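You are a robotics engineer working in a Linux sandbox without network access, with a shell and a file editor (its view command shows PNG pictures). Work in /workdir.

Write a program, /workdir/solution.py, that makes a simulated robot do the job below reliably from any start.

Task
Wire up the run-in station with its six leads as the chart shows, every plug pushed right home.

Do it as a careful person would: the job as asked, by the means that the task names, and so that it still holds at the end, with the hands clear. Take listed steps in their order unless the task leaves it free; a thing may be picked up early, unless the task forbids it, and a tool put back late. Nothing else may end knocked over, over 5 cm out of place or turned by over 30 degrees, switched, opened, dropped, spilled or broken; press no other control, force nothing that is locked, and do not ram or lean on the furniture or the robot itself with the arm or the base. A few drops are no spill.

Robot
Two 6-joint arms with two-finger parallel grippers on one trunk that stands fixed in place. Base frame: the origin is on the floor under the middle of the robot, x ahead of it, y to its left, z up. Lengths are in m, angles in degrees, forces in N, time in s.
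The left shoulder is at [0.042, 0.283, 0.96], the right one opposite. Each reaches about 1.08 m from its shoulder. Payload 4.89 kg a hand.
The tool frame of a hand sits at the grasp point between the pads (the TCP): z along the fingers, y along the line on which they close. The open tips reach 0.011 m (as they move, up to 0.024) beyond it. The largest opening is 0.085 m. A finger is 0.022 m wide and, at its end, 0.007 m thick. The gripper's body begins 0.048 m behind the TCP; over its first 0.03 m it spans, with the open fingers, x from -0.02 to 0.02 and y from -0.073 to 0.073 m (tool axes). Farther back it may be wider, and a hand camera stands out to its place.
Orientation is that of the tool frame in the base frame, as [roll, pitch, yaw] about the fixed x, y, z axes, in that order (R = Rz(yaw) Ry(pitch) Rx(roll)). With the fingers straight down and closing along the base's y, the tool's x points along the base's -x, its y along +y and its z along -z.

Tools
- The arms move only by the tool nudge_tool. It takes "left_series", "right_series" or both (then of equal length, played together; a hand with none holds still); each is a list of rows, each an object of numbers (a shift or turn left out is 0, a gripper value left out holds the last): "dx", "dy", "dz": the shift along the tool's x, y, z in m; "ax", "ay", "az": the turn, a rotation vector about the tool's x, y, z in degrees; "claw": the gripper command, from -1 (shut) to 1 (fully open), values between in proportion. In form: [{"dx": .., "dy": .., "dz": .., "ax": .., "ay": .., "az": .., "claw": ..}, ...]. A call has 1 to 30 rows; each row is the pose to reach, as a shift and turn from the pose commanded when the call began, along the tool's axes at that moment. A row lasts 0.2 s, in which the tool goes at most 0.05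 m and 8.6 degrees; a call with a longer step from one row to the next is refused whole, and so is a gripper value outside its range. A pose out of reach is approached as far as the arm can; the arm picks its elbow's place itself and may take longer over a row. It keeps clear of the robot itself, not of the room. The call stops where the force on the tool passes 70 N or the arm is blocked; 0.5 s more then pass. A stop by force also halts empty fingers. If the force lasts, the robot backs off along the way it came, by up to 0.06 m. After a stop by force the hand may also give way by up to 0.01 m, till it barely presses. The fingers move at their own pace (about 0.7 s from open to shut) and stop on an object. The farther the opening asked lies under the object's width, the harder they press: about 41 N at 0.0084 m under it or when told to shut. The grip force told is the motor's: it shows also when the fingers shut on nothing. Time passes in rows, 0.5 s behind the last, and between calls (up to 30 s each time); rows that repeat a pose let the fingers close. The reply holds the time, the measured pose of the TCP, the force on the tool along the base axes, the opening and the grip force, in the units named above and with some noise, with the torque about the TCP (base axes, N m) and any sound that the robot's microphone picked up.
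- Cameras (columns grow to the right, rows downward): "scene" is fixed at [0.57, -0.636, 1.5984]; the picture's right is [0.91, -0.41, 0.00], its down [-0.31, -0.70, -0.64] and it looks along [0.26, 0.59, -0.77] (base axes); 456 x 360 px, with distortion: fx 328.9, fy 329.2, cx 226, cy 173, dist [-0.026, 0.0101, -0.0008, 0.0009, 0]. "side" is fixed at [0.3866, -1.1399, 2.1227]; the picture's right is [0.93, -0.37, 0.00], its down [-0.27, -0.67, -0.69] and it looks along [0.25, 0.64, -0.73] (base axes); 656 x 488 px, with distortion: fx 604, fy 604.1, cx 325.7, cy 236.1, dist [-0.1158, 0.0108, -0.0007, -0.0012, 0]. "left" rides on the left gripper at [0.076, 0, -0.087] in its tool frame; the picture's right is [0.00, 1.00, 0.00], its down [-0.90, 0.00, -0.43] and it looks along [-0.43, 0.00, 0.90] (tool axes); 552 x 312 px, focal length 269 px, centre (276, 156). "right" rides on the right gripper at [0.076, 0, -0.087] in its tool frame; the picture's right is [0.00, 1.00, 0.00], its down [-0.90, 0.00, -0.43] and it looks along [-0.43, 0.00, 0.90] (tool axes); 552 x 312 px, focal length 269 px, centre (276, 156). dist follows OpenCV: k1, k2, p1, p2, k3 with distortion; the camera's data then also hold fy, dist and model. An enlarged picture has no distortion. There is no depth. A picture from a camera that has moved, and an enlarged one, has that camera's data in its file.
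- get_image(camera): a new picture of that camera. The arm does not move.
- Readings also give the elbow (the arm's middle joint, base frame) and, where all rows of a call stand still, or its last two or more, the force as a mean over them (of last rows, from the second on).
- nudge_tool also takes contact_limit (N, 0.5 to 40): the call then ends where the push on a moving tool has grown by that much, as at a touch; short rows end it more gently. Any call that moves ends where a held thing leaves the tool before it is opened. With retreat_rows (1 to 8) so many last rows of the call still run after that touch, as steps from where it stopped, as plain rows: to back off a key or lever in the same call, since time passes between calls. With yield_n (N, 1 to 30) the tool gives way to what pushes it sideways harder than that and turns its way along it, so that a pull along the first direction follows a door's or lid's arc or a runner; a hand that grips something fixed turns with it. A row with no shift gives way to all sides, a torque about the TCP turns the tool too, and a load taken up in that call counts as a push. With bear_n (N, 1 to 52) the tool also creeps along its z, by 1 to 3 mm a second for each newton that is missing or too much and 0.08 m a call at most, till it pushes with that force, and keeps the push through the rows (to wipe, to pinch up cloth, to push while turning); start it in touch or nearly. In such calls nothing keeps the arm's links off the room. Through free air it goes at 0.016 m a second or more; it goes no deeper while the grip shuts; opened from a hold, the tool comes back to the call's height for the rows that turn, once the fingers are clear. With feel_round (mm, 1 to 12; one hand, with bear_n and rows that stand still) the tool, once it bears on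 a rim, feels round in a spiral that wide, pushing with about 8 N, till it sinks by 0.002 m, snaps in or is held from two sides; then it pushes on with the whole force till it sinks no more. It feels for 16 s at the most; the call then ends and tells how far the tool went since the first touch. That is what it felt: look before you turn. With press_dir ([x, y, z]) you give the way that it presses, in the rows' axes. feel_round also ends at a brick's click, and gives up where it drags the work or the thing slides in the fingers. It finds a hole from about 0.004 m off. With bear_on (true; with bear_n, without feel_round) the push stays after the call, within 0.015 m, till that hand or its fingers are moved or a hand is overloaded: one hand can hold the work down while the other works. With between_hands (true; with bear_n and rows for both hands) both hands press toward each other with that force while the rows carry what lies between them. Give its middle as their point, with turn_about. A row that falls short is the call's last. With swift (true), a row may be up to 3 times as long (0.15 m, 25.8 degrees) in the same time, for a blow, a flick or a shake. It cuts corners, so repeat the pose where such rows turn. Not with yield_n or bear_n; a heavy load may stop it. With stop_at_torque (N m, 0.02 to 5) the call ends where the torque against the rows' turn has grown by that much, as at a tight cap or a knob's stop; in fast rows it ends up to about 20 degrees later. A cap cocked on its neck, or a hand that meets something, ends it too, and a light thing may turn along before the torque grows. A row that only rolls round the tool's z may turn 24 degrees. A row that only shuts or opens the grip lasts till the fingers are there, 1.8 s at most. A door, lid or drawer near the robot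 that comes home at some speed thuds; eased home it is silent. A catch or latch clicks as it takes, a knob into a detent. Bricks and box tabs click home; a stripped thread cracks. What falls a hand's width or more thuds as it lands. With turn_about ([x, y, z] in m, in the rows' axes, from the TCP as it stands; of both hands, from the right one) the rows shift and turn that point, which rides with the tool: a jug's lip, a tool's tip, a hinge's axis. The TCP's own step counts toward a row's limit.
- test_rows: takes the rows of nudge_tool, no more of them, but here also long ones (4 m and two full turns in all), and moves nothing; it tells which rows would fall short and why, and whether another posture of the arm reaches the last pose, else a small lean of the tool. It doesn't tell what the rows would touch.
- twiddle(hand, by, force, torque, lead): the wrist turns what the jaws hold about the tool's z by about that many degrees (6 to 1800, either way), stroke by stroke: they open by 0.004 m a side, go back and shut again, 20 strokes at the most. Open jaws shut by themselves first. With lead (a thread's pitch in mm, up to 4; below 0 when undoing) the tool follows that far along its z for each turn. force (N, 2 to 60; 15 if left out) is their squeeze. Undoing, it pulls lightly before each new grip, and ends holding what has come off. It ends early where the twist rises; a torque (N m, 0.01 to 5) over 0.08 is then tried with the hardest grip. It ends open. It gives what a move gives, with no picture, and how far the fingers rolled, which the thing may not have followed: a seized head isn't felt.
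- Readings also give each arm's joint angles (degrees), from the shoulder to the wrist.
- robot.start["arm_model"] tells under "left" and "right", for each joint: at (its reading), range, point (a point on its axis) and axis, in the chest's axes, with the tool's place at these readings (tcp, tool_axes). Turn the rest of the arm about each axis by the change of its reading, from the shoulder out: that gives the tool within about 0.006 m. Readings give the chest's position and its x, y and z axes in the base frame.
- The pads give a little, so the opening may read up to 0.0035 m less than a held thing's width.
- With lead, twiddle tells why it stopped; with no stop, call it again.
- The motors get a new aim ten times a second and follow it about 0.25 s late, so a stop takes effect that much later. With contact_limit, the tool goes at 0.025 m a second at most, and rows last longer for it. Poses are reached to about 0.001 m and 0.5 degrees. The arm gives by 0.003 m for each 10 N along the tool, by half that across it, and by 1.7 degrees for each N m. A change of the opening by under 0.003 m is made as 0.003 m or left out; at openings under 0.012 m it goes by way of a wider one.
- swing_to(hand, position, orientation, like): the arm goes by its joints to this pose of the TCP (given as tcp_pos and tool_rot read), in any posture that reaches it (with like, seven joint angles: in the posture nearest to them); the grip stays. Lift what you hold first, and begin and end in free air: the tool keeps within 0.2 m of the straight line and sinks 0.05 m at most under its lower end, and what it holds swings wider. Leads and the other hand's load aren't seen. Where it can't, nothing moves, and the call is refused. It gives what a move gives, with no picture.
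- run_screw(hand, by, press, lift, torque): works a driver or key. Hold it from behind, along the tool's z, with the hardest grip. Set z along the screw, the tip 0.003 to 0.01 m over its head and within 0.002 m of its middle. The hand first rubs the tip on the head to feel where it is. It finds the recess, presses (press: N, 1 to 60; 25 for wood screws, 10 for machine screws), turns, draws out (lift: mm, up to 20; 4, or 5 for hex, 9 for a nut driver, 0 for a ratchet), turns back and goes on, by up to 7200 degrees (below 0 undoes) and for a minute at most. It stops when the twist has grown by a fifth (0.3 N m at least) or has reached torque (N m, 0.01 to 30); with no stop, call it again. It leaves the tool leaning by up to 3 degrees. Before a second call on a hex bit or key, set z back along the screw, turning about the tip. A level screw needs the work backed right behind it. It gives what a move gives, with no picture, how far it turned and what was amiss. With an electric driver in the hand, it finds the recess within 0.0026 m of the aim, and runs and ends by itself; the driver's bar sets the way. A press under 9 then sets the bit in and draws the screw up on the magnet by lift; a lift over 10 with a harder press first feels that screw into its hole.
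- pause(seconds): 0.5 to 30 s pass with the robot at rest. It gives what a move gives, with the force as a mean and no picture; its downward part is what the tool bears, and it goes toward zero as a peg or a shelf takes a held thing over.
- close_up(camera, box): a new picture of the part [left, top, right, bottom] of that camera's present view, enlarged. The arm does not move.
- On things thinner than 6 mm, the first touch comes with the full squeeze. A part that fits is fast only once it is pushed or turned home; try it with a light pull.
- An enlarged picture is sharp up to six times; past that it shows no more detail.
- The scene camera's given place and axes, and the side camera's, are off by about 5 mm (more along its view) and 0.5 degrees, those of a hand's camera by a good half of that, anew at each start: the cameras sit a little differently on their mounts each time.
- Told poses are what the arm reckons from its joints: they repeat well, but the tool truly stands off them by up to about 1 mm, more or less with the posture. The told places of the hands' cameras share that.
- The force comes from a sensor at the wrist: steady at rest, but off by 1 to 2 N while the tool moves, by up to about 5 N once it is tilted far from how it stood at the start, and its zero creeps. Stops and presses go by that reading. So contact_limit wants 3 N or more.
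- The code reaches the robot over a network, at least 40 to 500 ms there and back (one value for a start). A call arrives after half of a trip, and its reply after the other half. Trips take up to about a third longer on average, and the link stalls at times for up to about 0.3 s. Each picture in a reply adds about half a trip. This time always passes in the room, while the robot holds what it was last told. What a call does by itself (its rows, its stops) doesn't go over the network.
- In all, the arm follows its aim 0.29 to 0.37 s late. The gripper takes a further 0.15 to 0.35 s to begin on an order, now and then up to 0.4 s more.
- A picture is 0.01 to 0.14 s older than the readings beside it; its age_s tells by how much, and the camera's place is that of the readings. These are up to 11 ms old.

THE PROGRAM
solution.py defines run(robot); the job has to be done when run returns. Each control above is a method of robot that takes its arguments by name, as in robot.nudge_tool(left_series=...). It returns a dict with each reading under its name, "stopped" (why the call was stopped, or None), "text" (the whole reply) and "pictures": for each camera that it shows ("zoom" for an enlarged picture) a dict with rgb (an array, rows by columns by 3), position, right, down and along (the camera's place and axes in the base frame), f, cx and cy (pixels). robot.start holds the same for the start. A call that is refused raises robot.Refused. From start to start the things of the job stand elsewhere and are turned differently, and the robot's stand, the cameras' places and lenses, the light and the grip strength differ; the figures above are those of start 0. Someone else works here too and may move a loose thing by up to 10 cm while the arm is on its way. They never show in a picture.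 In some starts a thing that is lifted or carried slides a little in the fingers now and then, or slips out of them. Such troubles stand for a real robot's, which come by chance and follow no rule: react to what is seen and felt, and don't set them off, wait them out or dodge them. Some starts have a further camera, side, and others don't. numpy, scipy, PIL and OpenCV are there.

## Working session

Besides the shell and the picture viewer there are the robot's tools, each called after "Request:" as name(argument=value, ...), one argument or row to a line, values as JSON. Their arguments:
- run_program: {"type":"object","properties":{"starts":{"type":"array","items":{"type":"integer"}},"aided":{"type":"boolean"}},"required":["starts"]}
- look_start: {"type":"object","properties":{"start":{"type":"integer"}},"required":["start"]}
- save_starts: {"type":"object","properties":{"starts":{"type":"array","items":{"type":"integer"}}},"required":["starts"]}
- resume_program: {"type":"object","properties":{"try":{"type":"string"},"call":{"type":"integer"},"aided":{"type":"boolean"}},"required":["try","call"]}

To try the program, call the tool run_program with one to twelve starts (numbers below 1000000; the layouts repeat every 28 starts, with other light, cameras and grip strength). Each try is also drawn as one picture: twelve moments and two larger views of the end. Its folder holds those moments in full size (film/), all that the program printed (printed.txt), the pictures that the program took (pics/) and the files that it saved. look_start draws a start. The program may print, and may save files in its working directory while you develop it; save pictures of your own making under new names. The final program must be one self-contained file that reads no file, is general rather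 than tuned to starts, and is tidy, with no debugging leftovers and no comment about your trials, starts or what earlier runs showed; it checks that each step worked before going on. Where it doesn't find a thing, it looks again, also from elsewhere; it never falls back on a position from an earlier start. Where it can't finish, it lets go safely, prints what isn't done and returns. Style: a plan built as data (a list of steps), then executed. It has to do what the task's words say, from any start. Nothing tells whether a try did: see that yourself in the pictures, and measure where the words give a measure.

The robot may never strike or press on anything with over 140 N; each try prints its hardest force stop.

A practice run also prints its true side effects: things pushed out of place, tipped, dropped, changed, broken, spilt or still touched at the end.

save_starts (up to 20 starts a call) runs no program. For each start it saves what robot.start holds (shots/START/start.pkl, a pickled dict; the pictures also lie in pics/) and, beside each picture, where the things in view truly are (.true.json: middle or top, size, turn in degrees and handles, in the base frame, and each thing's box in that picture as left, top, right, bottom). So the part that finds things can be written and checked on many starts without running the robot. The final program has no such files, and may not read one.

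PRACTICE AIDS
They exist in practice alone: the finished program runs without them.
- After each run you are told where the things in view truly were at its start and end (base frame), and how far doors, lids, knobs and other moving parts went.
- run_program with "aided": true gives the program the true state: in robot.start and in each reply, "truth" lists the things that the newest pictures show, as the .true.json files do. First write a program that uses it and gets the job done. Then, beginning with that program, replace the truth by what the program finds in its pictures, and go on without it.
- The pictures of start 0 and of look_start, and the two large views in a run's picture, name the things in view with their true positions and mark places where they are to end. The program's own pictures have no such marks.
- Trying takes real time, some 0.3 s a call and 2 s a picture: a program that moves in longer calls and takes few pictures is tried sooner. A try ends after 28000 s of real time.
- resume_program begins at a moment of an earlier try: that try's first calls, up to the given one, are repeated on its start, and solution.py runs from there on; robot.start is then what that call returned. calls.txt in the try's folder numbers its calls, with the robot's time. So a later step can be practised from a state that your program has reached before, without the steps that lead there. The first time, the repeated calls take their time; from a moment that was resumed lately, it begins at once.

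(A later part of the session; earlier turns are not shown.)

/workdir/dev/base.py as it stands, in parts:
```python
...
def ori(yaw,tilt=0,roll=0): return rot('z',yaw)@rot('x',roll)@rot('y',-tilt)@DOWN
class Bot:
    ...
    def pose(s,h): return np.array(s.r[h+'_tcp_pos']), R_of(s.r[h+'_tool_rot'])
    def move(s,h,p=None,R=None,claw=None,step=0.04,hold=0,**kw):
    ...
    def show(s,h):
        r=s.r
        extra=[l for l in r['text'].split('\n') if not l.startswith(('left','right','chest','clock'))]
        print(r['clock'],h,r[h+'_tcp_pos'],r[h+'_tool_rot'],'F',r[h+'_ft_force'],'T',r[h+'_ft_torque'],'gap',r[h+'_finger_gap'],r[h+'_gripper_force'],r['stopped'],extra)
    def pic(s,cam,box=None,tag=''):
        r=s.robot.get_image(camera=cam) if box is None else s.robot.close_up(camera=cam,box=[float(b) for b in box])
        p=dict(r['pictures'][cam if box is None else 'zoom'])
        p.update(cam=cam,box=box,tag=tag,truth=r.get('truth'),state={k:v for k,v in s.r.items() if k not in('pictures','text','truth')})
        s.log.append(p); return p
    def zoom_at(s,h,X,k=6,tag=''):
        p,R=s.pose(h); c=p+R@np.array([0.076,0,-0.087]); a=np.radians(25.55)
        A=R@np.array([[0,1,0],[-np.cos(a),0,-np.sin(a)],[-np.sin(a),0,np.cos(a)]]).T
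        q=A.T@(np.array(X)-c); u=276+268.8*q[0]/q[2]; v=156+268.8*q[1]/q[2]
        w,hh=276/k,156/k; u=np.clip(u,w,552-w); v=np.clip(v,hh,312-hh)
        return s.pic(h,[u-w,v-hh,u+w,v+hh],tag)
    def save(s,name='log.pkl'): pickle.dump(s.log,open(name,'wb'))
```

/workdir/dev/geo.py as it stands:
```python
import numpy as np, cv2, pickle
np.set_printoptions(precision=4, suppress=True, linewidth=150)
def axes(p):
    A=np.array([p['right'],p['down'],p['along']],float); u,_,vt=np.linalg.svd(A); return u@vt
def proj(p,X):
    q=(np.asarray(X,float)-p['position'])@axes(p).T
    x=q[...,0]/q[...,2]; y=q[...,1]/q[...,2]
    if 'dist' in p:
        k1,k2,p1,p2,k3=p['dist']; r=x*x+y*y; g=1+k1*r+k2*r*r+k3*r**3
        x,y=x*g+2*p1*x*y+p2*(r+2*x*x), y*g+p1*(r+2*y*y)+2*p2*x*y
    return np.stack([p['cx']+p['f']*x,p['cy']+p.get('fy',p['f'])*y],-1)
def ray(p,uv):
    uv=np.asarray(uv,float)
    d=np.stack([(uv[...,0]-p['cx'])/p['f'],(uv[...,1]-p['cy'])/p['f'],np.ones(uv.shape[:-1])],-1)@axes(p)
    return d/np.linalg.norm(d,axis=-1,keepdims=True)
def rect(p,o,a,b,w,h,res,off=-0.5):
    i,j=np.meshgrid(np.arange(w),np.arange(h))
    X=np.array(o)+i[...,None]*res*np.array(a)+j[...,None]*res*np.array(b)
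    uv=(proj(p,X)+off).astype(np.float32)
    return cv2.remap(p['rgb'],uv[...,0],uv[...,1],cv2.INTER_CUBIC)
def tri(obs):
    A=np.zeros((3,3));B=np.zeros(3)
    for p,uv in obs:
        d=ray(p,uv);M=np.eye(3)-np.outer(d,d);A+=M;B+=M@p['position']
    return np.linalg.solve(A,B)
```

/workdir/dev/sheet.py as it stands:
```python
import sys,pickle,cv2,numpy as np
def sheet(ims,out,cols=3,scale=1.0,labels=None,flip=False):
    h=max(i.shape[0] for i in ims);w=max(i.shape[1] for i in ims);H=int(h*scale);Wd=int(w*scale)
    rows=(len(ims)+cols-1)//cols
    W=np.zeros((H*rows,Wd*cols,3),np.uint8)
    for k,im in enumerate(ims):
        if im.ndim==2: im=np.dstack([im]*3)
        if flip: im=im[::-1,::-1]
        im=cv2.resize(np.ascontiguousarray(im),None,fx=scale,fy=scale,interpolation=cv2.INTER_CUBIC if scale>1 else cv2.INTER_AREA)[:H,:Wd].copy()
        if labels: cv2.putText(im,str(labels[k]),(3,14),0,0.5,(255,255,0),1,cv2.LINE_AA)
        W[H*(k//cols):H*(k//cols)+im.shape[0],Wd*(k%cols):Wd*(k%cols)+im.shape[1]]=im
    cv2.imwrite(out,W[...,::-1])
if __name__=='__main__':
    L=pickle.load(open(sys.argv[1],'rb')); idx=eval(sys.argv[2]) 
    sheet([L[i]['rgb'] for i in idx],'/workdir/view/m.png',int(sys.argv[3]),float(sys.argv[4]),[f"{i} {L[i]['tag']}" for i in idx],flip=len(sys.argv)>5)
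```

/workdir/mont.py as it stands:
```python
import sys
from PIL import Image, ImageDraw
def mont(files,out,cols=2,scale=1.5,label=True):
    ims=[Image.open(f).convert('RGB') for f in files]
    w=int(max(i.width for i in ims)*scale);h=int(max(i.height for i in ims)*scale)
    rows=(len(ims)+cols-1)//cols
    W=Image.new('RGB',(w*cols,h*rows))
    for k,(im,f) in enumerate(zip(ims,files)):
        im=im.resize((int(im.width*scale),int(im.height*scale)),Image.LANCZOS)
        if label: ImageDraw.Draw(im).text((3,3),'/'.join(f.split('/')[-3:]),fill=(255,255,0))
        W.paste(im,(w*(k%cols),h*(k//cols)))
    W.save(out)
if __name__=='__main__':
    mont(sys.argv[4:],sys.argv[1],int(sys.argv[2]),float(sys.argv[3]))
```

```bash
cd /workdir; head -8 runs/007_start0/printed.txt | cut -c1-200;  python3 dev/sheet.py runs/007_start0/log.pkl "[0,2,6,1,3,7]" 3 1.1 f
```

```text
19.8 right [0.8545, -0.0697, 0.7926] [179.9, 14.9, 179.9] F [-0.8, -0.4, 0.6] T [0.1, -0.08, 0.02] gap 0.0209 40.7 None []
[([0.863, -0.069, 0.771], -90.0, 93, [0.764, 0.778])]
21.4 right [0.8559, -0.0688, 0.7929] [179.9, 14.9, 179.9] F [-1.0, -0.1, 0.5] T [0.04, -0.11, 0.0] gap 0.0209 41.1 None []
22.7 right [0.8574, -0.0692, 0.7937] [179.8, 15.0, 179.9] F [-3.1, 0.0, 2.5] T [0.06, -0.14, 0.01] gap 0.0209 40.6 None []
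24.0 right [0.8584, -0.069, 0.7938] [179.9, 14.8, 179.9] F [-6.2, -0.6, 2.8] T [0.07, -0.12, 0.0] gap 0.0209 40.9 None []
25.4 right [0.8594, -0.0688, 0.794] [179.9, 14.6, 179.9] F [-10.4, -1.0, 4.0] T [0.11, -0.06, 0.0] gap 0.0209 40.9 None []
[([0.868, -0.069, 0.772], -90.0, 94, [0.765, 0.779])]
27.0 right [0.8598, -0.0687, 0.7941] [-180.0, 14.4, 179.9] F [-14.8, -2.3, 4.5] T [0.03, -0.01, -0.04] gap 0.0209 41.1 None []
```

View /workdir/view/m.png

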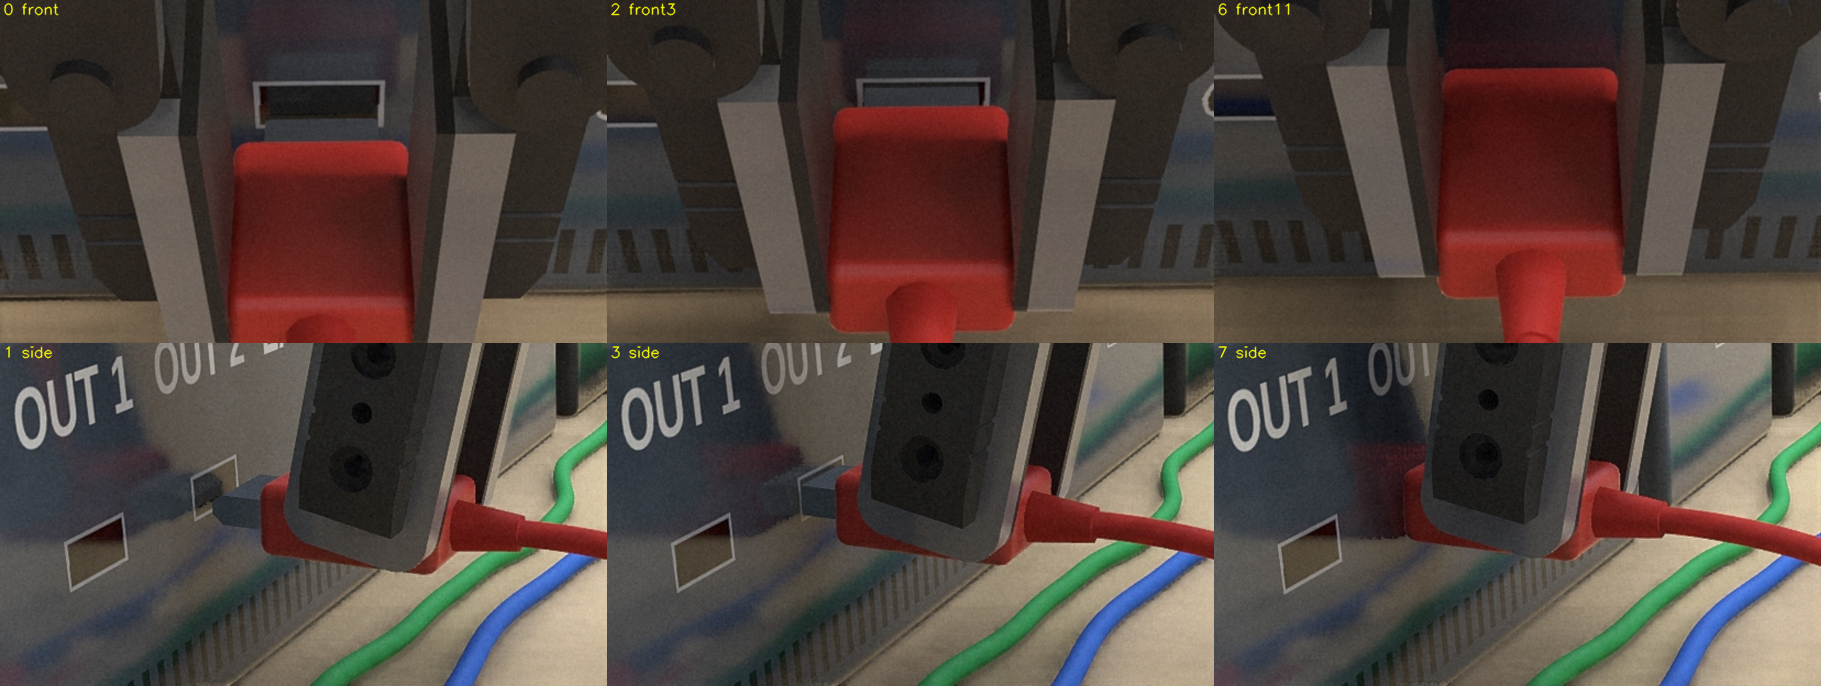

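```bash
cd /workdir; cat > dev/e4.py <<'EOF'
def run(robot):
    b=Bot(robot); t0=time.time()
    b.move('right',[0.62,-0.15,1.0],ori(-90))
    b.move('left',[0.62,0.2,1.07],ori(-90,64.5))
    for claw in (-1,-0.6,-0.25):
        b.move('right',claw=claw,hold=4)
        b.zoom_at('left',[0.62,-0.15,1.04],2.5,f'front{claw}')
    b.move('right',[0.62,-0.15,1.0],ori(0))
    b.zoom_at('left',[0.62,-0.15,1.05],2.0,f'side')
    b.pic('left',tag='side')
    b.move('right',[0.62,-0.15,1.0],ori(-90))
    b.pic('left',tag='front')
    b.move('left',[0.55,0.45,1.05],ori(0))
    b.move('right',claw=1,hold=2)
    for name,c,yaw in (('black',[0.678,-0.157,0.746],-92),('white',[0.747,-0.081,0.744],-97),('red',[0.795,-0.206,0.745],-97),('yellow',[0.693,-0.362,0.746],-97),('green',[0.876,-0.354,0.745],-89)):
        c=np.array(c)
        for yy,tilt,dist in ((0,-25.55,0.17),(0,35,0.19),(yaw,10,0.17)):
            R=ori(yy,tilt); along=R@np.array([-0.431,0,0.902])
            if name=='green' and tilt<0: R=ori(0,-10); along=np.array([0.1,0,-0.995]); dist=0.22
            cam=c-dist*along
            p=cam-R@np.array([0.076,0,-0.087])
            b.move('right',b.pose('right')[0]*[1,1,0]+[0,0,0.85])
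            b.move('right',[p[0],p[1],0.85],R)
            b.move('right',p,R,hold=1)
            b.zoom_at('right',c,4.5,name)
    b.save()
    print('real',time.time()-t0)
EOF
cat dev/base.py dev/e4.py > solution.py
```

```text
(no output)
```

Request:
run_program(
  starts=[0],
  aided=true,
)

```text
start 0: the program ran to its end; ended at 112 s after 75 calls; force stops 1, the hardest at 88 N; side effects: none; picture: runs/008_start0/film.png
truly, at the start (base frame, m): black station lead middle [0.689, 0.108, 0.743]; black lead plug middle [0.699, 0.373, 0.746], turned -2.0 degrees; black lead plug middle [0.678, -0.157, 0.746], turned 178.0 degrees; white station lead middle [0.78, 0.182, 0.742]; white lead plug middle [0.812, 0.446, 0.744], turned -7.0 degrees; white lead plug middle [0.747, -0.081, 0.744], turned 173.0 degrees; blue station lead middle [0.851, -0.172, 0.743]; blue lead plug middle [0.847, 0.094, 0.745], turned 1.0 degrees; blue lead plug middle [0.855, -0.437, 0.745], turned -179.0 degrees; red station lead middle [0.825, 0.058, 0.743]; red lead plug middle [0.859, 0.322, 0.745], turned -7.0 degrees; red lead plug middle [0.795, -0.206, 0.745], turned 173.0 degrees; green station lead middle [0.87, -0.087, 0.743]; green lead plug middle [0.862, 0.181, 0.745], turned 1.0 degrees; green lead plug middle [0.876, -0.354, 0.745], turned -179.0 degrees; yellow station lead middle [0.726, -0.096, 0.743]
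truly, at the end (base frame, m): black station lead middle [0.689, 0.108, 0.743]; black lead plug middle [0.699, 0.373, 0.746], turned -2.0 degrees; black lead plug middle [0.678, -0.157, 0.746], turned 178.0 degrees; white station lead middle [0.78, 0.182, 0.742]; white lead plug middle [0.812, 0.446, 0.744], turned -7.0 degrees; white lead plug middle [0.747, -0.081, 0.744], turned 173.0 degrees; blue station lead middle [0.851, -0.172, 0.743]; blue lead plug middle [0.847, 0.094, 0.745], turned 1.0 degrees; blue lead plug middle [0.855, -0.437, 0.745], turned -179.0 degrees; red station lead middle [0.825, 0.058, 0.743]; red lead plug middle [0.859, 0.322, 0.745], turned -7.0 degrees; red lead plug middle [0.795, -0.206, 0.745], turned 173.0 degrees; green station lead middle [0.87, -0.087, 0.743]; green lead plug middle [0.862, 0.181, 0.745], turned 1.0 degrees; green lead plug middle [0.876, -0.354, 0.745], turned -179.0 degrees; yellow station lead middle [0.726, -0.096, 0.743]
01] gap 0.0847 0.0 None []
84.1 right [0.7244, -0.3622, 0.8505] [179.9, -25.6, -179.8] F [1.5, 0.6, -0.2] T [-0.15, 0.22, 0.06] gap 0.0847 0.0 None []
85.4 right [0.724, -0.3618, 0.8046] [179.9, -25.6, -179.8] F [0.9, 0.4, 0.1] T [-0.13, 0.13, 0.06] gap 0.0847 0.2 None []
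86.7 right [0.7239, -0.362, 0.8502] [179.9, -25.5, -179.8] F [1.2, 0.4, -0.6] T [-0.13, 0.2, 0.05] gap 0.0847 0.1 None []
89.2 right [0.64, -0.3617, 0.8504] [-179.9, 34.9, 180.0] F [-1.8, -0.4, 1.4] T [0.11, -0.08, 0.03] gap 0.0851 0.0 None []
90.3 right [0.6397, -0.3615, 0.8113] [-179.9, 34.8, -179.9] F [-2.1, 0.0, 1.8] T [0.07, -0.08, 0.01] gap 0.0847 0.1 None []
91.4 right [0.6399, -0.3618, 0.85] [-179.9, 34.8, -180.0] F [-2.3, -0.4, 1.8] T [0.12, -0.11, 0.04] gap 0.0847 0.1 None []
95.1 right [0.6942, -0.3536, 0.851] [-180.0, 10.1, 83.0] F [-0.2, -0.9, 0.6] T [0.12, -0.01, 0.03] gap 0.0851 0.0 None []
96.2 right [0.6936, -0.3529, 0.8113] [-180.0, 10.1, 83.1] F [0.1, -0.8, 0.7] T [0.11, 0.03, 0.02] gap 0.0847 0.0 None []
97.3 right [0.6937, -0.3531, 0.8495] [-180.0, 10.1, 83.1] F [0.5, -0.5, 0.4] T [0.06, 0.09, 0.0] gap 0.0847 0.1 None []
101.0 right [0.9142, -0.3533, 0.854] [179.3, -9.5, -179.4] F [-4.3, 3.1, 6.9] T [0.16, -0.24, 0.27] gap 0.0855 2.2 None []
102.1 right [0.9134, -0.3555, 0.862] [-179.4, -10.2, 179.2] F [0.3, -0.3, -0.2] T [0.01, 0.06, 0.0] gap 0.0851 0.1 None []
103.2 right [0.914, -0.3543, 0.8549] [-179.8, -9.8, 179.5] F [-1.4, 2.3, 8.0] T [0.23, -0.16, 0.14] gap 0.0859 3.8 None []
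105.3 right [0.8221, -0.3547, 0.8465] [-179.8, 34.5, 179.7] F [-1.9, -0.3, 1.2] T [0.11, -0.1, 0.03] gap 0.0851 0.2 None []
106.4 right [0.8223, -0.3542, 0.81] [-179.5, 34.9, -179.6] F [-2.1, -0.3, 1.8] T [0.1, -0.08, 0.03] gap 0.0847 0.0 None []
107.5 right [0.8227, -0.3547, 0.8497] [-179.5, 34.8, -179.6] F [-2.3, -0.6, 1.3] T [0.13, -0.12, 0.05] gap 0.0847 0.0 None []
111.0 right [0.8633, -0.3314, 0.8581] [177.2, 10.5, 93.6] F [-50.5, 24.1, 15.6] T [-0.56, -2.03, 1.73] gap 0.0813 0.1 None []
112.0 right [0.8632, -0.3326, 0.8548] [174.9, 10.9, 93.7] F [-9.1, -2.5, 2.0] T [0.03, -0.28, -0.07] gap 0.0844 0.0 stopped in row 2 (right hand): the force on the tool passed its limit at 88 N (the readings are from after the stop); the commanded pose is now the measured one ['stops so far: 1, the hardest at 88 N', 'stopped in row 2 (right hand): the force on the tool passed its limit at 88 N (the readings are from after the stop); the commanded pose is now the measured one']
real 70.61435341835022
```

```bash
cd /workdir; cat > dev/t.py <<'EOF'
from geo import *
from sheet import sheet
from scipy.spatial.transform import Rotation as Rot
L=pickle.load(open('../runs/008_start0/log.pkl','rb'))
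ims=[]
for i in (0,1,2,5,3,4):
    p=L[i]; st=p['state']; t=np.array(st['right_tcp_pos']); R=Rot.from_euler('xyz',st['right_tool_rot'],degrees=True).as_matrix()
    a=R[:,1] if i in(0,1,2,5) else R[:,0]
    if i in (5,4):
        res=0.0008; o=t-a*0.2-R[:,2]*0.35; im=rect(p,o,a,R[:,2],500,500,res); g=0.02; x0=-0.2;z0=-0.35
    else:
        res=0.0003; o=t-a*0.075-R[:,2]*0.11; im=rect(p,o,a,R[:,2],500,500,res); g=0.01; x0=-0.07;z0=-0.11
    im=(255*(im/255.)**0.6).astype(np.uint8)
    xo=-0.2 if i in(5,4) else -0.075
    for v in np.arange(x0,-x0+1e-6,g):
        x=int((v-xo)/res); cv2.line(im,(x,0),(x,500 if abs(v)<1e-6 else 8),(255,255,0)); 
        if round(v/g)%2==0: cv2.putText(im,f'{v*1000:.0f}',(x-8,20),0,0.33,(255,255,0))
    for v in np.arange(z0,0.04,g):
        y=int((v-z0)/res); 
        for x in np.arange(x0,-x0+1e-6,g): cv2.circle(im,(int((x-xo)/res),y),1,(255,0,0),-1)
        cv2.putText(im,f'{v*1000:.0f}',(2,y+4),0,0.33,(255,255,0))
    ims.append(im)
sheet(ims,'../view/m1.png',3,1.2)
EOF
cd dev; python3 t.py; cd ..; python3 dev/sheet.py runs/008_start0/log.pkl "range(6,21)" 3 1.0 f
```

```text
(no output)
```

View /workdir/view/m1.png

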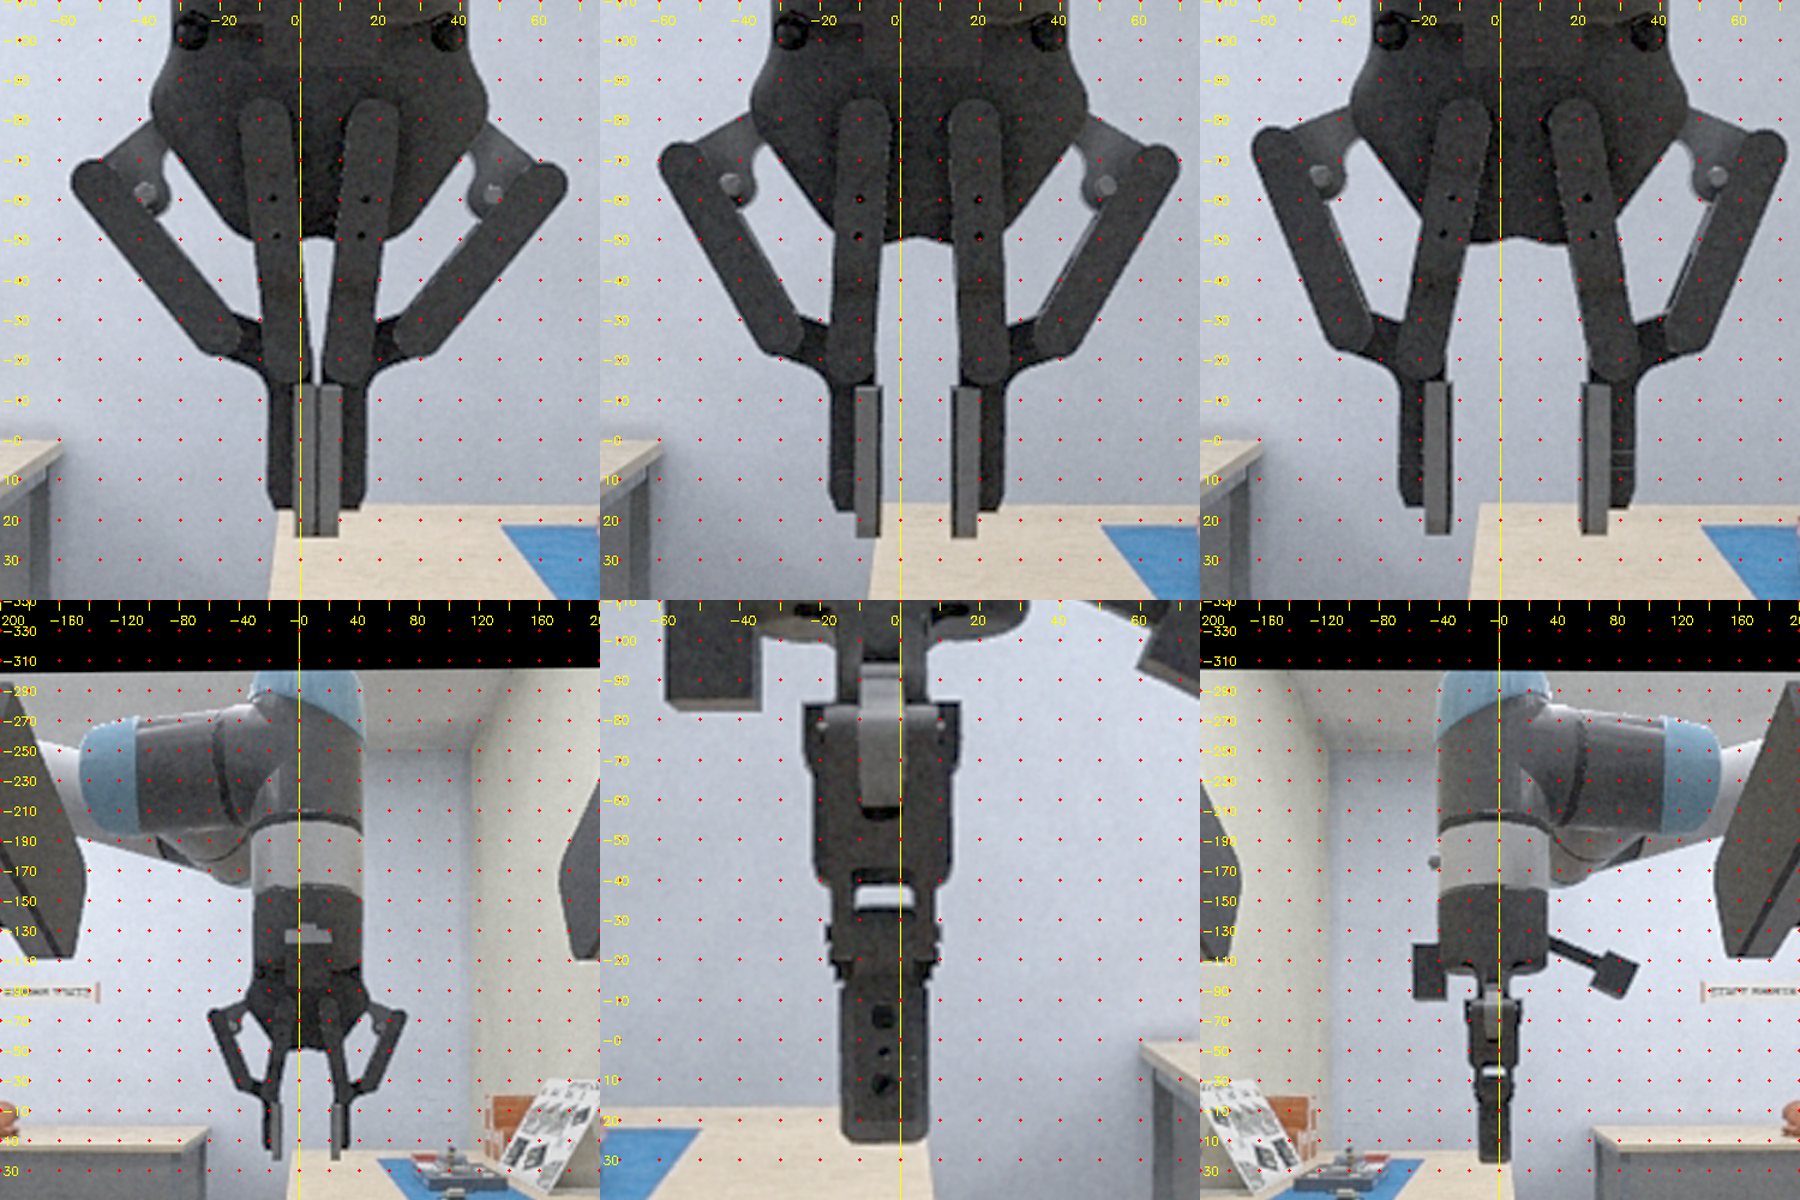

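View /workdir/view/m.png

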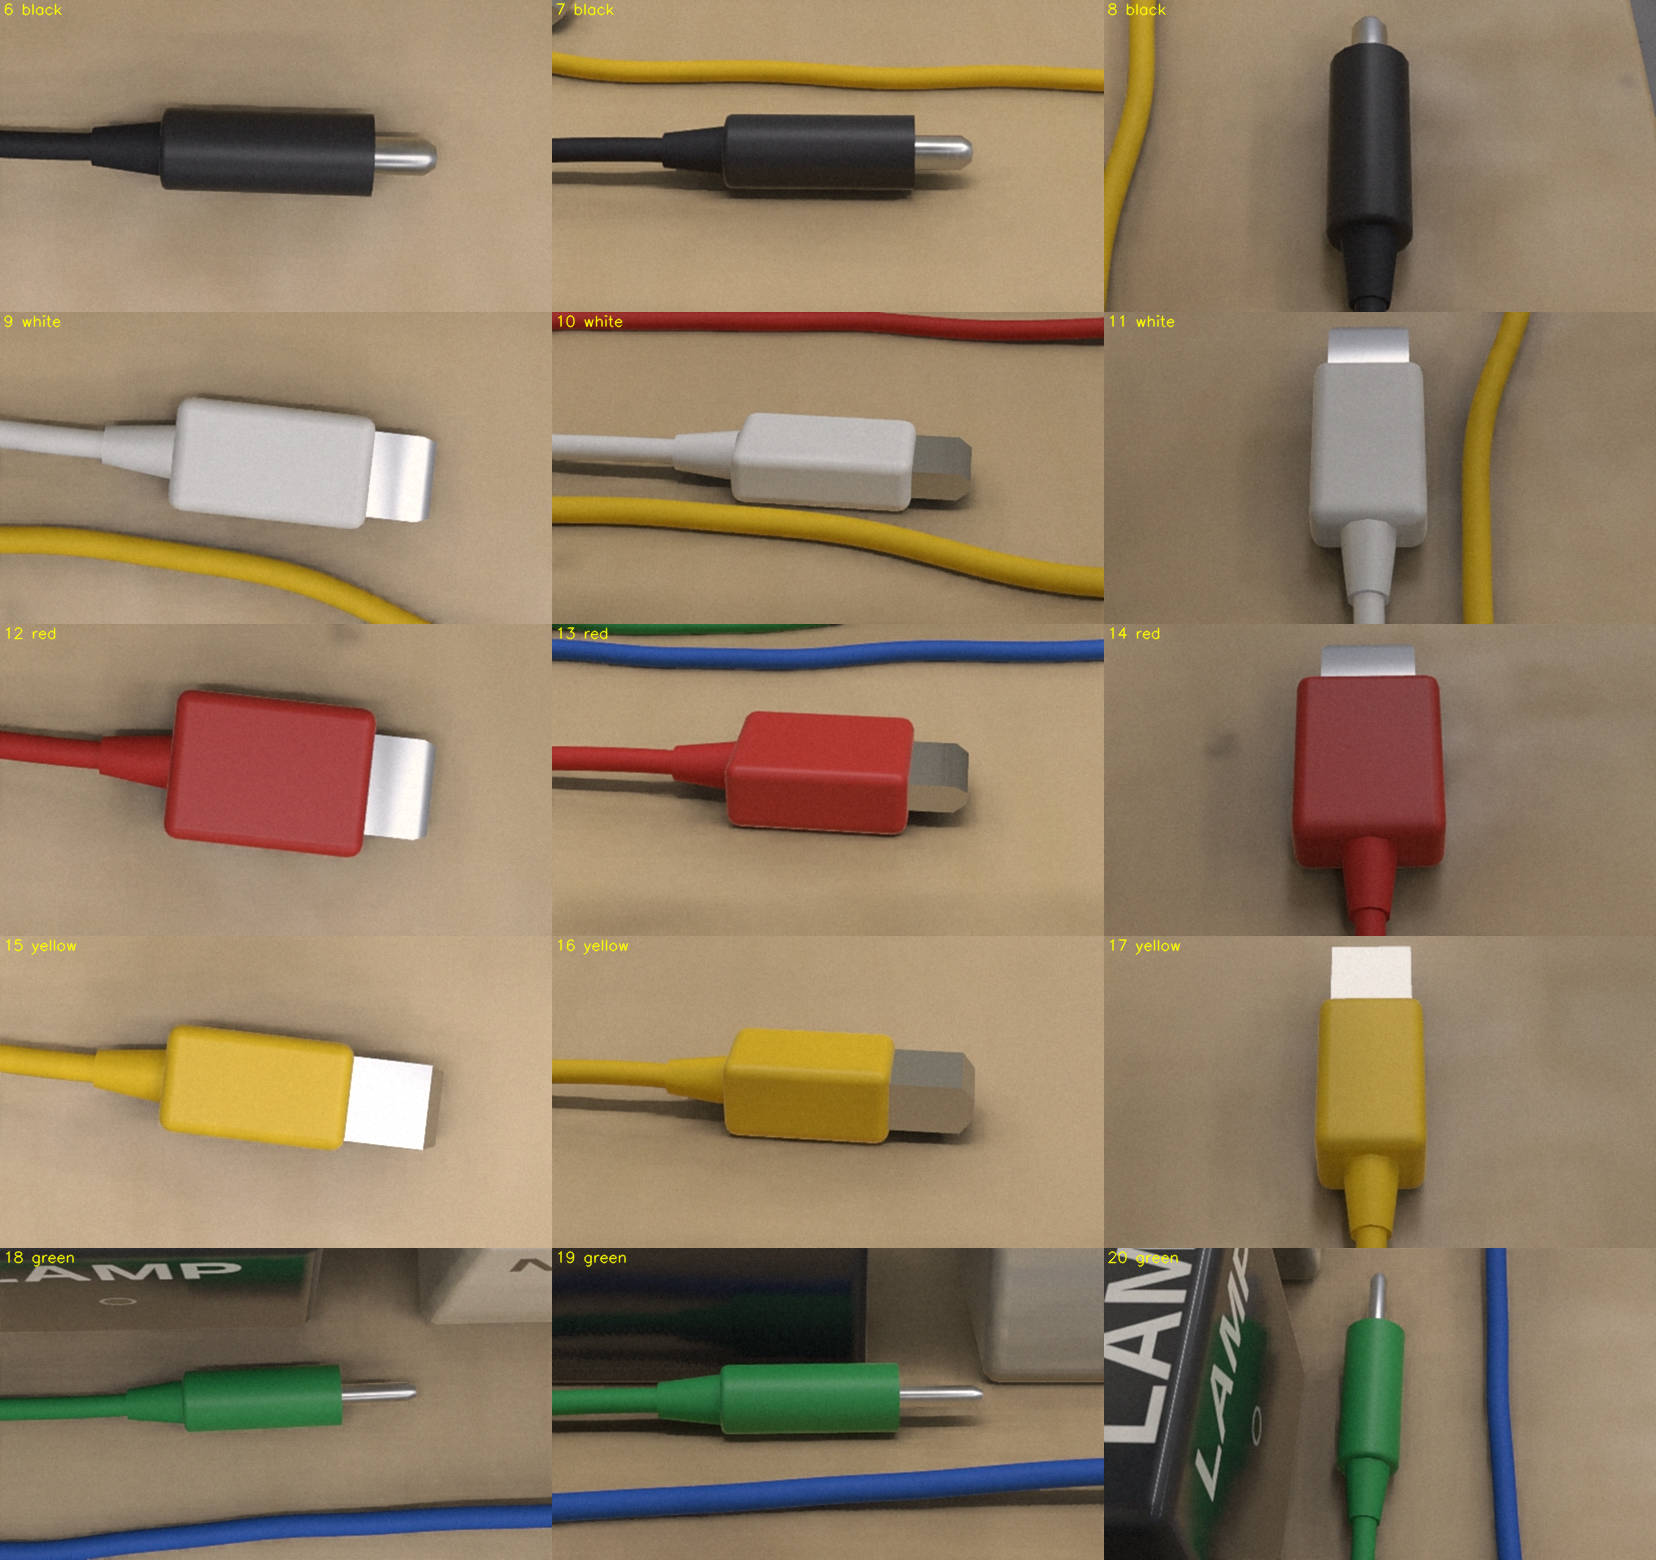

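```bash
cd /workdir; cat > dev/e5.py <<'EOF'
def run(robot):
    b=Bot(robot); t0=time.time()
    def tr(name):
        p=b.pic('side',tag=name)
        print(name,[ (t['centre'],t['yaw'],t['tilt'],t['foot_top_z']) for t in p['truth'] if t['name']==name+' lead plug'])
    def drag(h,c,R,off,n,name,d=0.05):
        p=np.array(c)-R@np.array(off)
        b.move(h,b.pose(h)[0]*[1,1,0]+[0,0,0.93],claw=-1)
        b.move(h,[p[0],p[1],0.93],R)
        b.move(h,p+[0,0,0.008],R)
        b.move(h,p+[0,0,-0.012],R,contact_limit=4,step=0.002)
        b.zoom_at(h,c,3,name+' touch')
        dd=R.T@np.array([-d,0,0]); dn=R.T@np.array([0,0,-1.])
        for k in range(2):
            rows=[dict(dx=dd[0]*i/10,dy=dd[1]*i/10,dz=dd[2]*i/10) for i in range(1,6)]
            b.r=robot.nudge_tool(**{h+'_series':rows},bear_n=n,press_dir=[float(x) for x in dn]); b.show(h)
        b.zoom_at(h,np.array(c)-[d,0,0],3,name+' end')
        b.move(h,b.pose(h)[0]+[0,0,0.05])
        tr(name)
    drag('right',[0.80,-0.30,0.74],ori(0,10),[0.008,0,0.024],6,'table')
    drag('right',[0.855,-0.437,0.751],ori(0,10),[0.008,0,0.024],6,'blue')
    drag('right',[0.876,-0.354,0.751],ori(0,20),[0.008,0,0.024],6,'green',0.04)
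    b.move('right',[0.6,-0.4,1.0],ori(0))
    drag('left',[0.859,0.322,0.751],ori(0,20),[0.008,0,0.024],4,'red')
    drag('left',[0.862,0.181,0.751],ori(0,5),[0.0,0,0.024],6,'green',0.03)
    b.save()
    print('real',time.time()-t0)
EOF
cat dev/base.py dev/e5.py > solution.py
```

```text
(no output)
```

Request:
run_program(
  starts=[0],
  aided=true,
)

```text
start 0: the program crashed; ended at 29 s after 24 calls; force stops 1, the hardest at 137 N; side effects: none; picture: runs/009_start0/film.png
truly, at the start (base frame, m): black station lead middle [0.689, 0.108, 0.743]; black lead plug middle [0.699, 0.373, 0.746], turned -2.0 degrees; black lead plug middle [0.678, -0.157, 0.746], turned 178.0 degrees; white station lead middle [0.78, 0.182, 0.742]; white lead plug middle [0.812, 0.446, 0.744], turned -7.0 degrees; white lead plug middle [0.747, -0.081, 0.744], turned 173.0 degrees; blue station lead middle [0.851, -0.172, 0.743]; blue lead plug middle [0.847, 0.094, 0.745], turned 1.0 degrees; blue lead plug middle [0.855, -0.437, 0.745], turned -179.0 degrees; red station lead middle [0.825, 0.058, 0.743]; red lead plug middle [0.859, 0.322, 0.745], turned -7.0 degrees; red lead plug middle [0.795, -0.206, 0.745], turned 173.0 degrees; green station lead middle [0.87, -0.087, 0.743]; green lead plug middle [0.862, 0.181, 0.745], turned 1.0 degrees; green lead plug middle [0.876, -0.354, 0.745], turned -179.0 degrees; yellow station lead middle [0.726, -0.096, 0.743]
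truly, at the end (base frame, m): black station lead middle [0.689, 0.108, 0.743]; black lead plug middle [0.699, 0.373, 0.746], turned -2.0 degrees; black lead plug middle [0.678, -0.157, 0.746], turned 178.0 degrees; white station lead middle [0.78, 0.182, 0.742]; white lead plug middle [0.812, 0.446, 0.744], turned -7.0 degrees; white lead plug middle [0.747, -0.081, 0.744], turned 173.0 degrees; blue station lead middle [0.848, -0.172, 0.743]; blue lead plug middle [0.847, 0.094, 0.745], turned 1.0 degrees; blue lead plug middle [0.84, -0.437, 0.745], turned 176.0 degrees; red station lead middle [0.825, 0.058, 0.743]; red lead plug middle [0.859, 0.322, 0.745], turned -7.0 degrees; red lead plug middle [0.795, -0.206, 0.745], turned 173.0 degrees; green station lead middle [0.87, -0.087, 0.743]; green lead plug middle [0.862, 0.181, 0.745], turned 1.0 degrees; green lead plug middle [0.876, -0.354, 0.745], turned -179.0 degrees; yellow station lead middle [0.726, -0.096, 0.743]
d in row 7 (right hand): the force on the tool changed by as much as was asked; the commanded pose now lies on the row's line, as far along as the tool got ["stopped in row 7 (right hand): the force on the tool changed by as much as was asked; the commanded pose now lies on the row's line, as far along as the tool got"]
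20.9 right [0.8341, -0.4364, 0.7754] [180.0, 10.0, -180.0] F [1.1, 0.1, 4.5] T [0.07, -0.1, 0.01] gap 0.0 21.7 None []
22.6 right [0.8089, -0.4366, 0.771] [179.9, 9.9, 180.0] F [-0.1, 0.2, 0.6] T [-0.02, 0.01, 0.0] gap 0.0 21.9 None []
23.8 right [0.8086, -0.4367, 0.8211] [-180.0, 9.8, 180.0] F [0.0, -0.2, -0.1] T [0.05, 0.0, 0.0] gap 0.0 21.6 None []
blue [([0.847, 0.094, 0.745], 1.0, 90, [0.74, 0.751]), ([0.84, -0.437, 0.745], 176.0, 90, [0.74, 0.751])]
25.3 right [0.8081, -0.4367, 0.9305] [-180.0, 9.8, 180.0] F [-0.7, -0.4, -0.1] T [0.08, -0.1, 0.0] gap 0.0 21.3 None []
27.5 right [0.876, -0.3544, 0.9302] [-179.9, 20.0, 180.0] F [-1.2, -0.5, 0.5] T [0.1, -0.13, 0.03] gap 0.0 21.6 None []
29.0 right [0.8749, -0.3541, 0.8261] [-179.9, 20.0, 180.0] F [-3.9, 0.0, 3.1] T [0.1, -0.09, 0.02] gap 0.0 21.9 stopped in row 4 (right hand): the force on the tool passed its limit at 137 N (the readings are from after the stop); the commanded pose is now the measured one ['stops so far: 1, the hardest at 137 N', 'stopped in row 4 (right hand): the force on the tool passed its limit at 137 N (the readings are from after the stop); the commanded pose is now the measured one']
Traceback (most recent call last):
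  File "solution.py", line 61, in run
    drag('right',[0.876,-0.354,0.751],ori(0,20),[0.008,0,0.024],6,'green',0.04)
    ~~~~^^^^^^^^^^^^^^^^^^^^^^^^^^^^^^^^^^^^^^^^^^^^^^^^^^^^^^^^^^^^^^^^^^^^^^^
  File "solution.py", line 50, in drag
    b.move(h,p+[0,0,-0.012],R,contact_limit=4,step=0.002)
    ~~~~~~^^^^^^^^^^^^^^^^^^^^^^^^^^^^^^^^^^^^^^^^^^^^^^^
  File "solution.py", line 21, in move
    s.r=s.robot.nudge_tool(**{h+'_series':rows},**kw)
        ~~~~~~~~~~~~~~~~~~^^^^^^^^^^^^^^^^^^^^^^^^^^^
Refused: the rows must be a list of 1 to 30 entries
```

```bash
cd /workdir; head -20 runs/009_start0/printed.txt | cut -c1-130; cat runs/009_start0/calls.txt | head -22 | tr '\n' ';'; cd runs/009_start0/pics; ls | tr '\n' ' '; python3 /workdir/mont.py /workdir/view/m.png 2 1.0 $(ls *zoom.png)
```

```text
1.7 right [0.5089, -0.2341, 0.9297] [180.0, -0.3, -180.0] F [0.1, -0.3, 0.7] T [0.04, 0.01, 0.01] gap 0.0 21.5 None []
4.0 right [0.8038, -0.2998, 0.9312] [179.9, 10.1, -180.0] F [-0.5, -0.7, 0.3] T [0.11, -0.07, 0.02] gap 0.0 21.8 None []
5.6 right [0.8044, -0.2999, 0.7735] [179.9, 10.3, 180.0] F [-0.4, -0.4, 0.6] T [0.07, -0.03, 0.01] gap 0.0 21.4 None []
7.5 right [0.8042, -0.3006, 0.7655] [179.9, 10.3, 180.0] F [-1.0, -0.1, 1.1] T [0.03, -0.09, 0.01] gap 0.0 22.2 stopped in row 7 (
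9.3 right [0.7805, -0.3004, 0.7655] [-179.9, 10.1, -179.9] F [2.7, 0.3, 5.2] T [0.07, -0.02, 0.0] gap 0.0 21.6 None []
11.1 right [0.7555, -0.3001, 0.7655] [-179.9, 10.4, 180.0] F [2.4, -0.6, 5.7] T [0.14, -0.08, 0.02] gap 0.0 21.5 None []
12.3 right [0.7539, -0.3004, 0.8117] [-179.9, 10.1, -180.0] F [-0.3, 0.0, 0.1] T [0.02, -0.05, 0.0] gap 0.0 21.3 None []
table []
13.8 right [0.7543, -0.3003, 0.931] [-179.9, 10.1, -180.0] F [-0.4, -0.1, 0.2] T [0.03, -0.06, -0.01] gap 0.0 21.8 None []
15.5 right [0.8586, -0.4371, 0.9297] [180.0, 10.0, -179.9] F [-0.7, 0.2, 0.4] T [-0.01, -0.09, 0.0] gap 0.0 21.5 None []
17.0 right [0.8584, -0.4367, 0.784] [-179.9, 10.1, -179.9] F [-0.7, -0.3, 0.5] T [0.07, -0.07, 0.01] gap 0.0 21.2 None []
19.0 right [0.8584, -0.437, 0.7762] [-179.9, 10.1, -180.0] F [-0.7, -0.2, 0.9] T [0.04, -0.07, 0.01] gap 0.0 21.0 stopped in row 7
20.9 right [0.8341, -0.4364, 0.7754] [180.0, 10.0, -180.0] F [1.1, 0.1, 4.5] T [0.07, -0.1, 0.01] gap 0.0 21.7 None []
22.6 right [0.8089, -0.4366, 0.771] [179.9, 9.9, 180.0] F [-0.1, 0.2, 0.6] T [-0.02, 0.01, 0.0] gap 0.0 21.9 None []
23.8 right [0.8086, -0.4367, 0.8211] [-180.0, 9.8, 180.0] F [0.0, -0.2, -0.1] T [0.05, 0.0, 0.0] gap 0.0 21.6 None []
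blue [([0.847, 0.094, 0.745], 1.0, 90, [0.74, 0.751]), ([0.84, -0.437, 0.745], 176.0, 90, [0.74, 0.751])]
25.3 right [0.8081, -0.4367, 0.9305] [-180.0, 9.8, 180.0] F [-0.7, -0.4, -0.1] T [0.08, -0.1, 0.0] gap 0.0 21.3 None []
27.5 right [0.876, -0.3544, 0.9302] [-179.9, 20.0, 180.0] F [-1.2, -0.5, 0.5] T [0.1, -0.13, 0.03] gap 0.0 21.6 None []
29.0 right [0.8749, -0.3541, 0.8261] [-179.9, 20.0, 180.0] F [-3.9, 0.0, 3.1] T [0.1, -0.09, 0.02] gap 0.0 21.9 stopped in row 4 (
Traceback (most recent call last):
1 1.7 s nudge_tool;2 4.0 s nudge_tool;3 5.6 s nudge_tool;4 7.5 s nudge_tool;5 7.6 s close_up;6 9.3 s nudge_tool;7 11.1 s nudge_tool;8 11.2 s close_up;9 12.3 s nudge_tool;10 12.4 s get_image;11 13.8 s nudge_tool;12 15.5 s nudge_tool;13 17.0 s nudge_tool;14 19.0 s nudge_tool;15 19.1 s close_up;16 20.9 s nudge_tool;17 22.6 s nudge_tool;18 22.7 s close_up;19 23.8 s nudge_tool;20 23.9 s get_image;21 25.3 s nudge_tool;22 27.5 s nudge_tool;000_left.json 000_left.png 000_right.json 000_right.png 000_scene.json 000_scene.png 000_side.json 000_side.png 006_zoom.json 006_zoom.png 010_zoom.json 010_zoom.png 012_side.json 012_side.png 018_zoom.json 018_zoom.png 022_zoom.json 022_zoom.png 024_side.json 024_side.png 
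```

View /workdir/view/m.png

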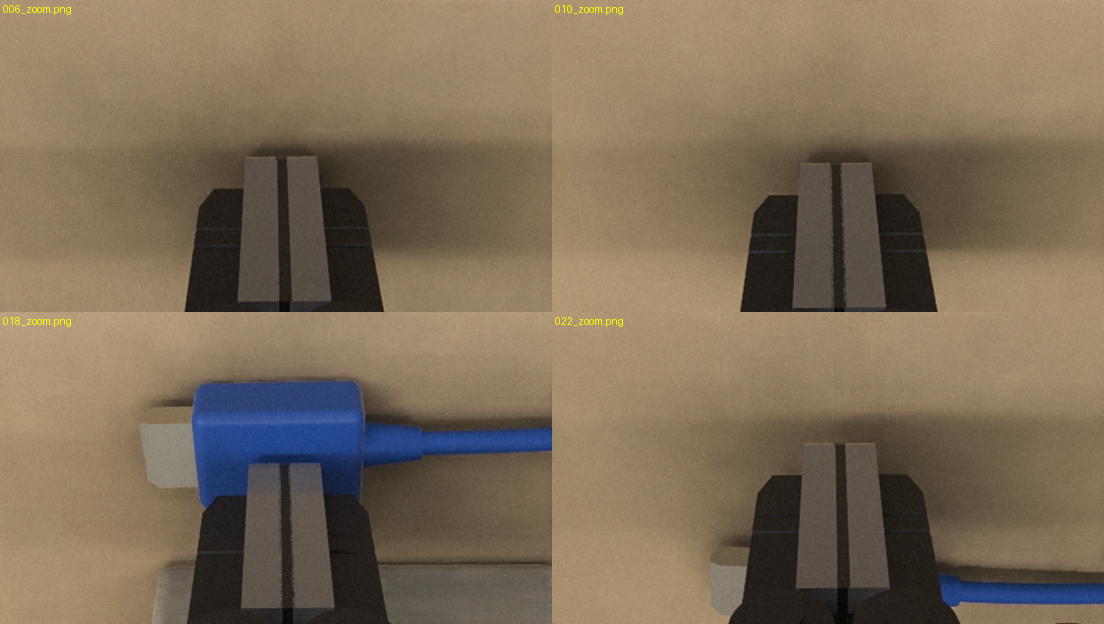

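```bash
cd /workdir/dev; cat > t.py <<'EOF'
from geo import *
from sheet import sheet
import time,json
DEV=[(0.388,0.085,0.128,(50,50,52)),(0.287,0.074,0.10,(190,192,195)),(0.186,0.09,0.18,(80,90,105)),(0,0.24,0.09,(85,95,110)),(-0.182,0.09,0.18,(80,90,105)),(-0.278,0.06,0.06,(45,45,48)),(-0.368,0.078,0.07,(215,210,195))]
res=0.005
Y0,X0=0.46,0.20
def templ():
    T=np.zeros((int(0.21/res),int(0.92/res),3),np.float32); T[:]=(185,158,122)
    def box(y,w,x0,x1,c): T[int(round((X0-x1)/res)):int(round((X0-x0)/res)),int(round((Y0-y-w/2)/res)):int(round((Y0-y+w/2)/res))]=c
    for y,w,d,c in DEV: box(y,w,0,d,c)
    box(0.287,0.056,0.037,0.092,(105,45,45))
    for y in (0.186,-0.182): box(y,0.074,0.016,0.178,(25,25,30))
    return T
def feat(im):
    l=np.log(im.astype(np.float32)+20); g=l.mean(-1)
    f=np.dstack([g,2*(l[...,0]-l[...,2])])
    return f
T=feat(templ()); T=cv2.GaussianBlur(T,(0,0),1)
out=[];P={}
for s in range(28):
    d=pickle.load(open(f'../shots/{s}/start.pkl','rb')); t0=time.time()
    best=(-1,)
    for yaw in range(-75,76,3):
        a=np.radians(yaw); ex=np.array([np.cos(a),np.sin(a),0]); ey=np.array([-np.sin(a),np.cos(a),0])
        o=ex*1.4+ey*1.0+[0,0,0.803]
        p=d['pictures']['scene']
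        im=rect(p,o,-ey,-ex,400,200,res)
        f=feat(im); m=im.max(-1)>0; f[~m]=f[m].mean(0)
        S=cv2.matchTemplate(cv2.GaussianBlur(f,(0,0),1),T,cv2.TM_CCOEFF_NORMED)
        j,i=np.unravel_index(S.argmax(),S.shape)
        if S[j,i]>best[0]: best=(S[j,i],yaw,o-ey*(i*res+Y0)-ex*(j*res+X0),ex,ey)
    sc,yaw,o,ex,ey=best
    print(s,round(float(sc),2),yaw,o,round(time.time()-t0,1)); P[s]=(yaw,o)
    out.append(rect(p,o+ey*0.6+ex*0.22,-ey,-ex,460,190,0.0026))
pickle.dump(P,open('coarse.pkl','wb'))
sheet(out,'../view/m.png',4,1.0,list(range(28)))
EOF
python3 t.py
```

```text
0 0.84 0 [ 0.895 -0.055  0.803] 0.8
1 0.88 0 [0.835 0.05  0.803] 0.8
2 0.81 -45 [ 0.6187 -0.5621  0.803 ] 0.7
3 0.51 3 [ 0.4301 -0.373   0.803 ] 0.8
4 0.89 0 [ 0.83  -0.105  0.803] 0.8
5 0.89 0 [0.835 0.    0.803] 0.7
6 0.89 0 [0.83  0.09  0.803] 0.8
7 0.8 0 [ 0.825 -0.015  0.803] 0.7
8 0.89 0 [ 0.84  -0.095  0.803] 0.8
9 0.54 0 [ 0.895 -0.005  0.803] 0.7
10 0.5 6 [ 0.8547 -0.3828  0.803 ] 0.7
11 0.9 0 [ 0.835 -0.105  0.803] 0.8
12 0.9 0 [0.83  0.045 0.803] 0.8
13 0.49 0 [0.885 0.07  0.803] 0.8
14 0.83 0 [ 0.895 -0.155  0.803] 0.8
15 0.87 0 [0.89  0.03  0.803] 0.8
16 0.52 -3 [ 0.8507 -0.1047  0.803 ] 0.8
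17 0.62 0 [ 0.865 -0.19   0.803] 0.8
18 0.86 0 [ 0.84  -0.11   0.803] 0.8
19 0.57 0 [ 0.895 -0.06   0.803] 0.8
20 0.88 0 [ 0.89  -0.06   0.803] 0.8
21 0.48 3 [ 0.4149 -0.0834  0.803 ] 0.7
22 0.89 0 [ 0.84  -0.05   0.803] 0.8
23 0.9 0 [0.825 0.295 0.803] 0.8
24 0.9 0 [ 0.84  -0.015  0.803] 0.8
25 0.89 0 [0.89  0.035 0.803] 0.8
26 0.9 0 [ 0.83  -0.02   0.803] 0.8
27 0.88 0 [0.885 0.045 0.803] 0.8/workdir/dev/t.py:28: RuntimeWarning: Mean of empty slice.
  f=feat(im); m=im.max(-1)>0; f[~m]=f[m].mean(0)
numpy/_core/_methods.py:136: RuntimeWarning: invalid value encountered in divide
  ret = um.true_divide(
```

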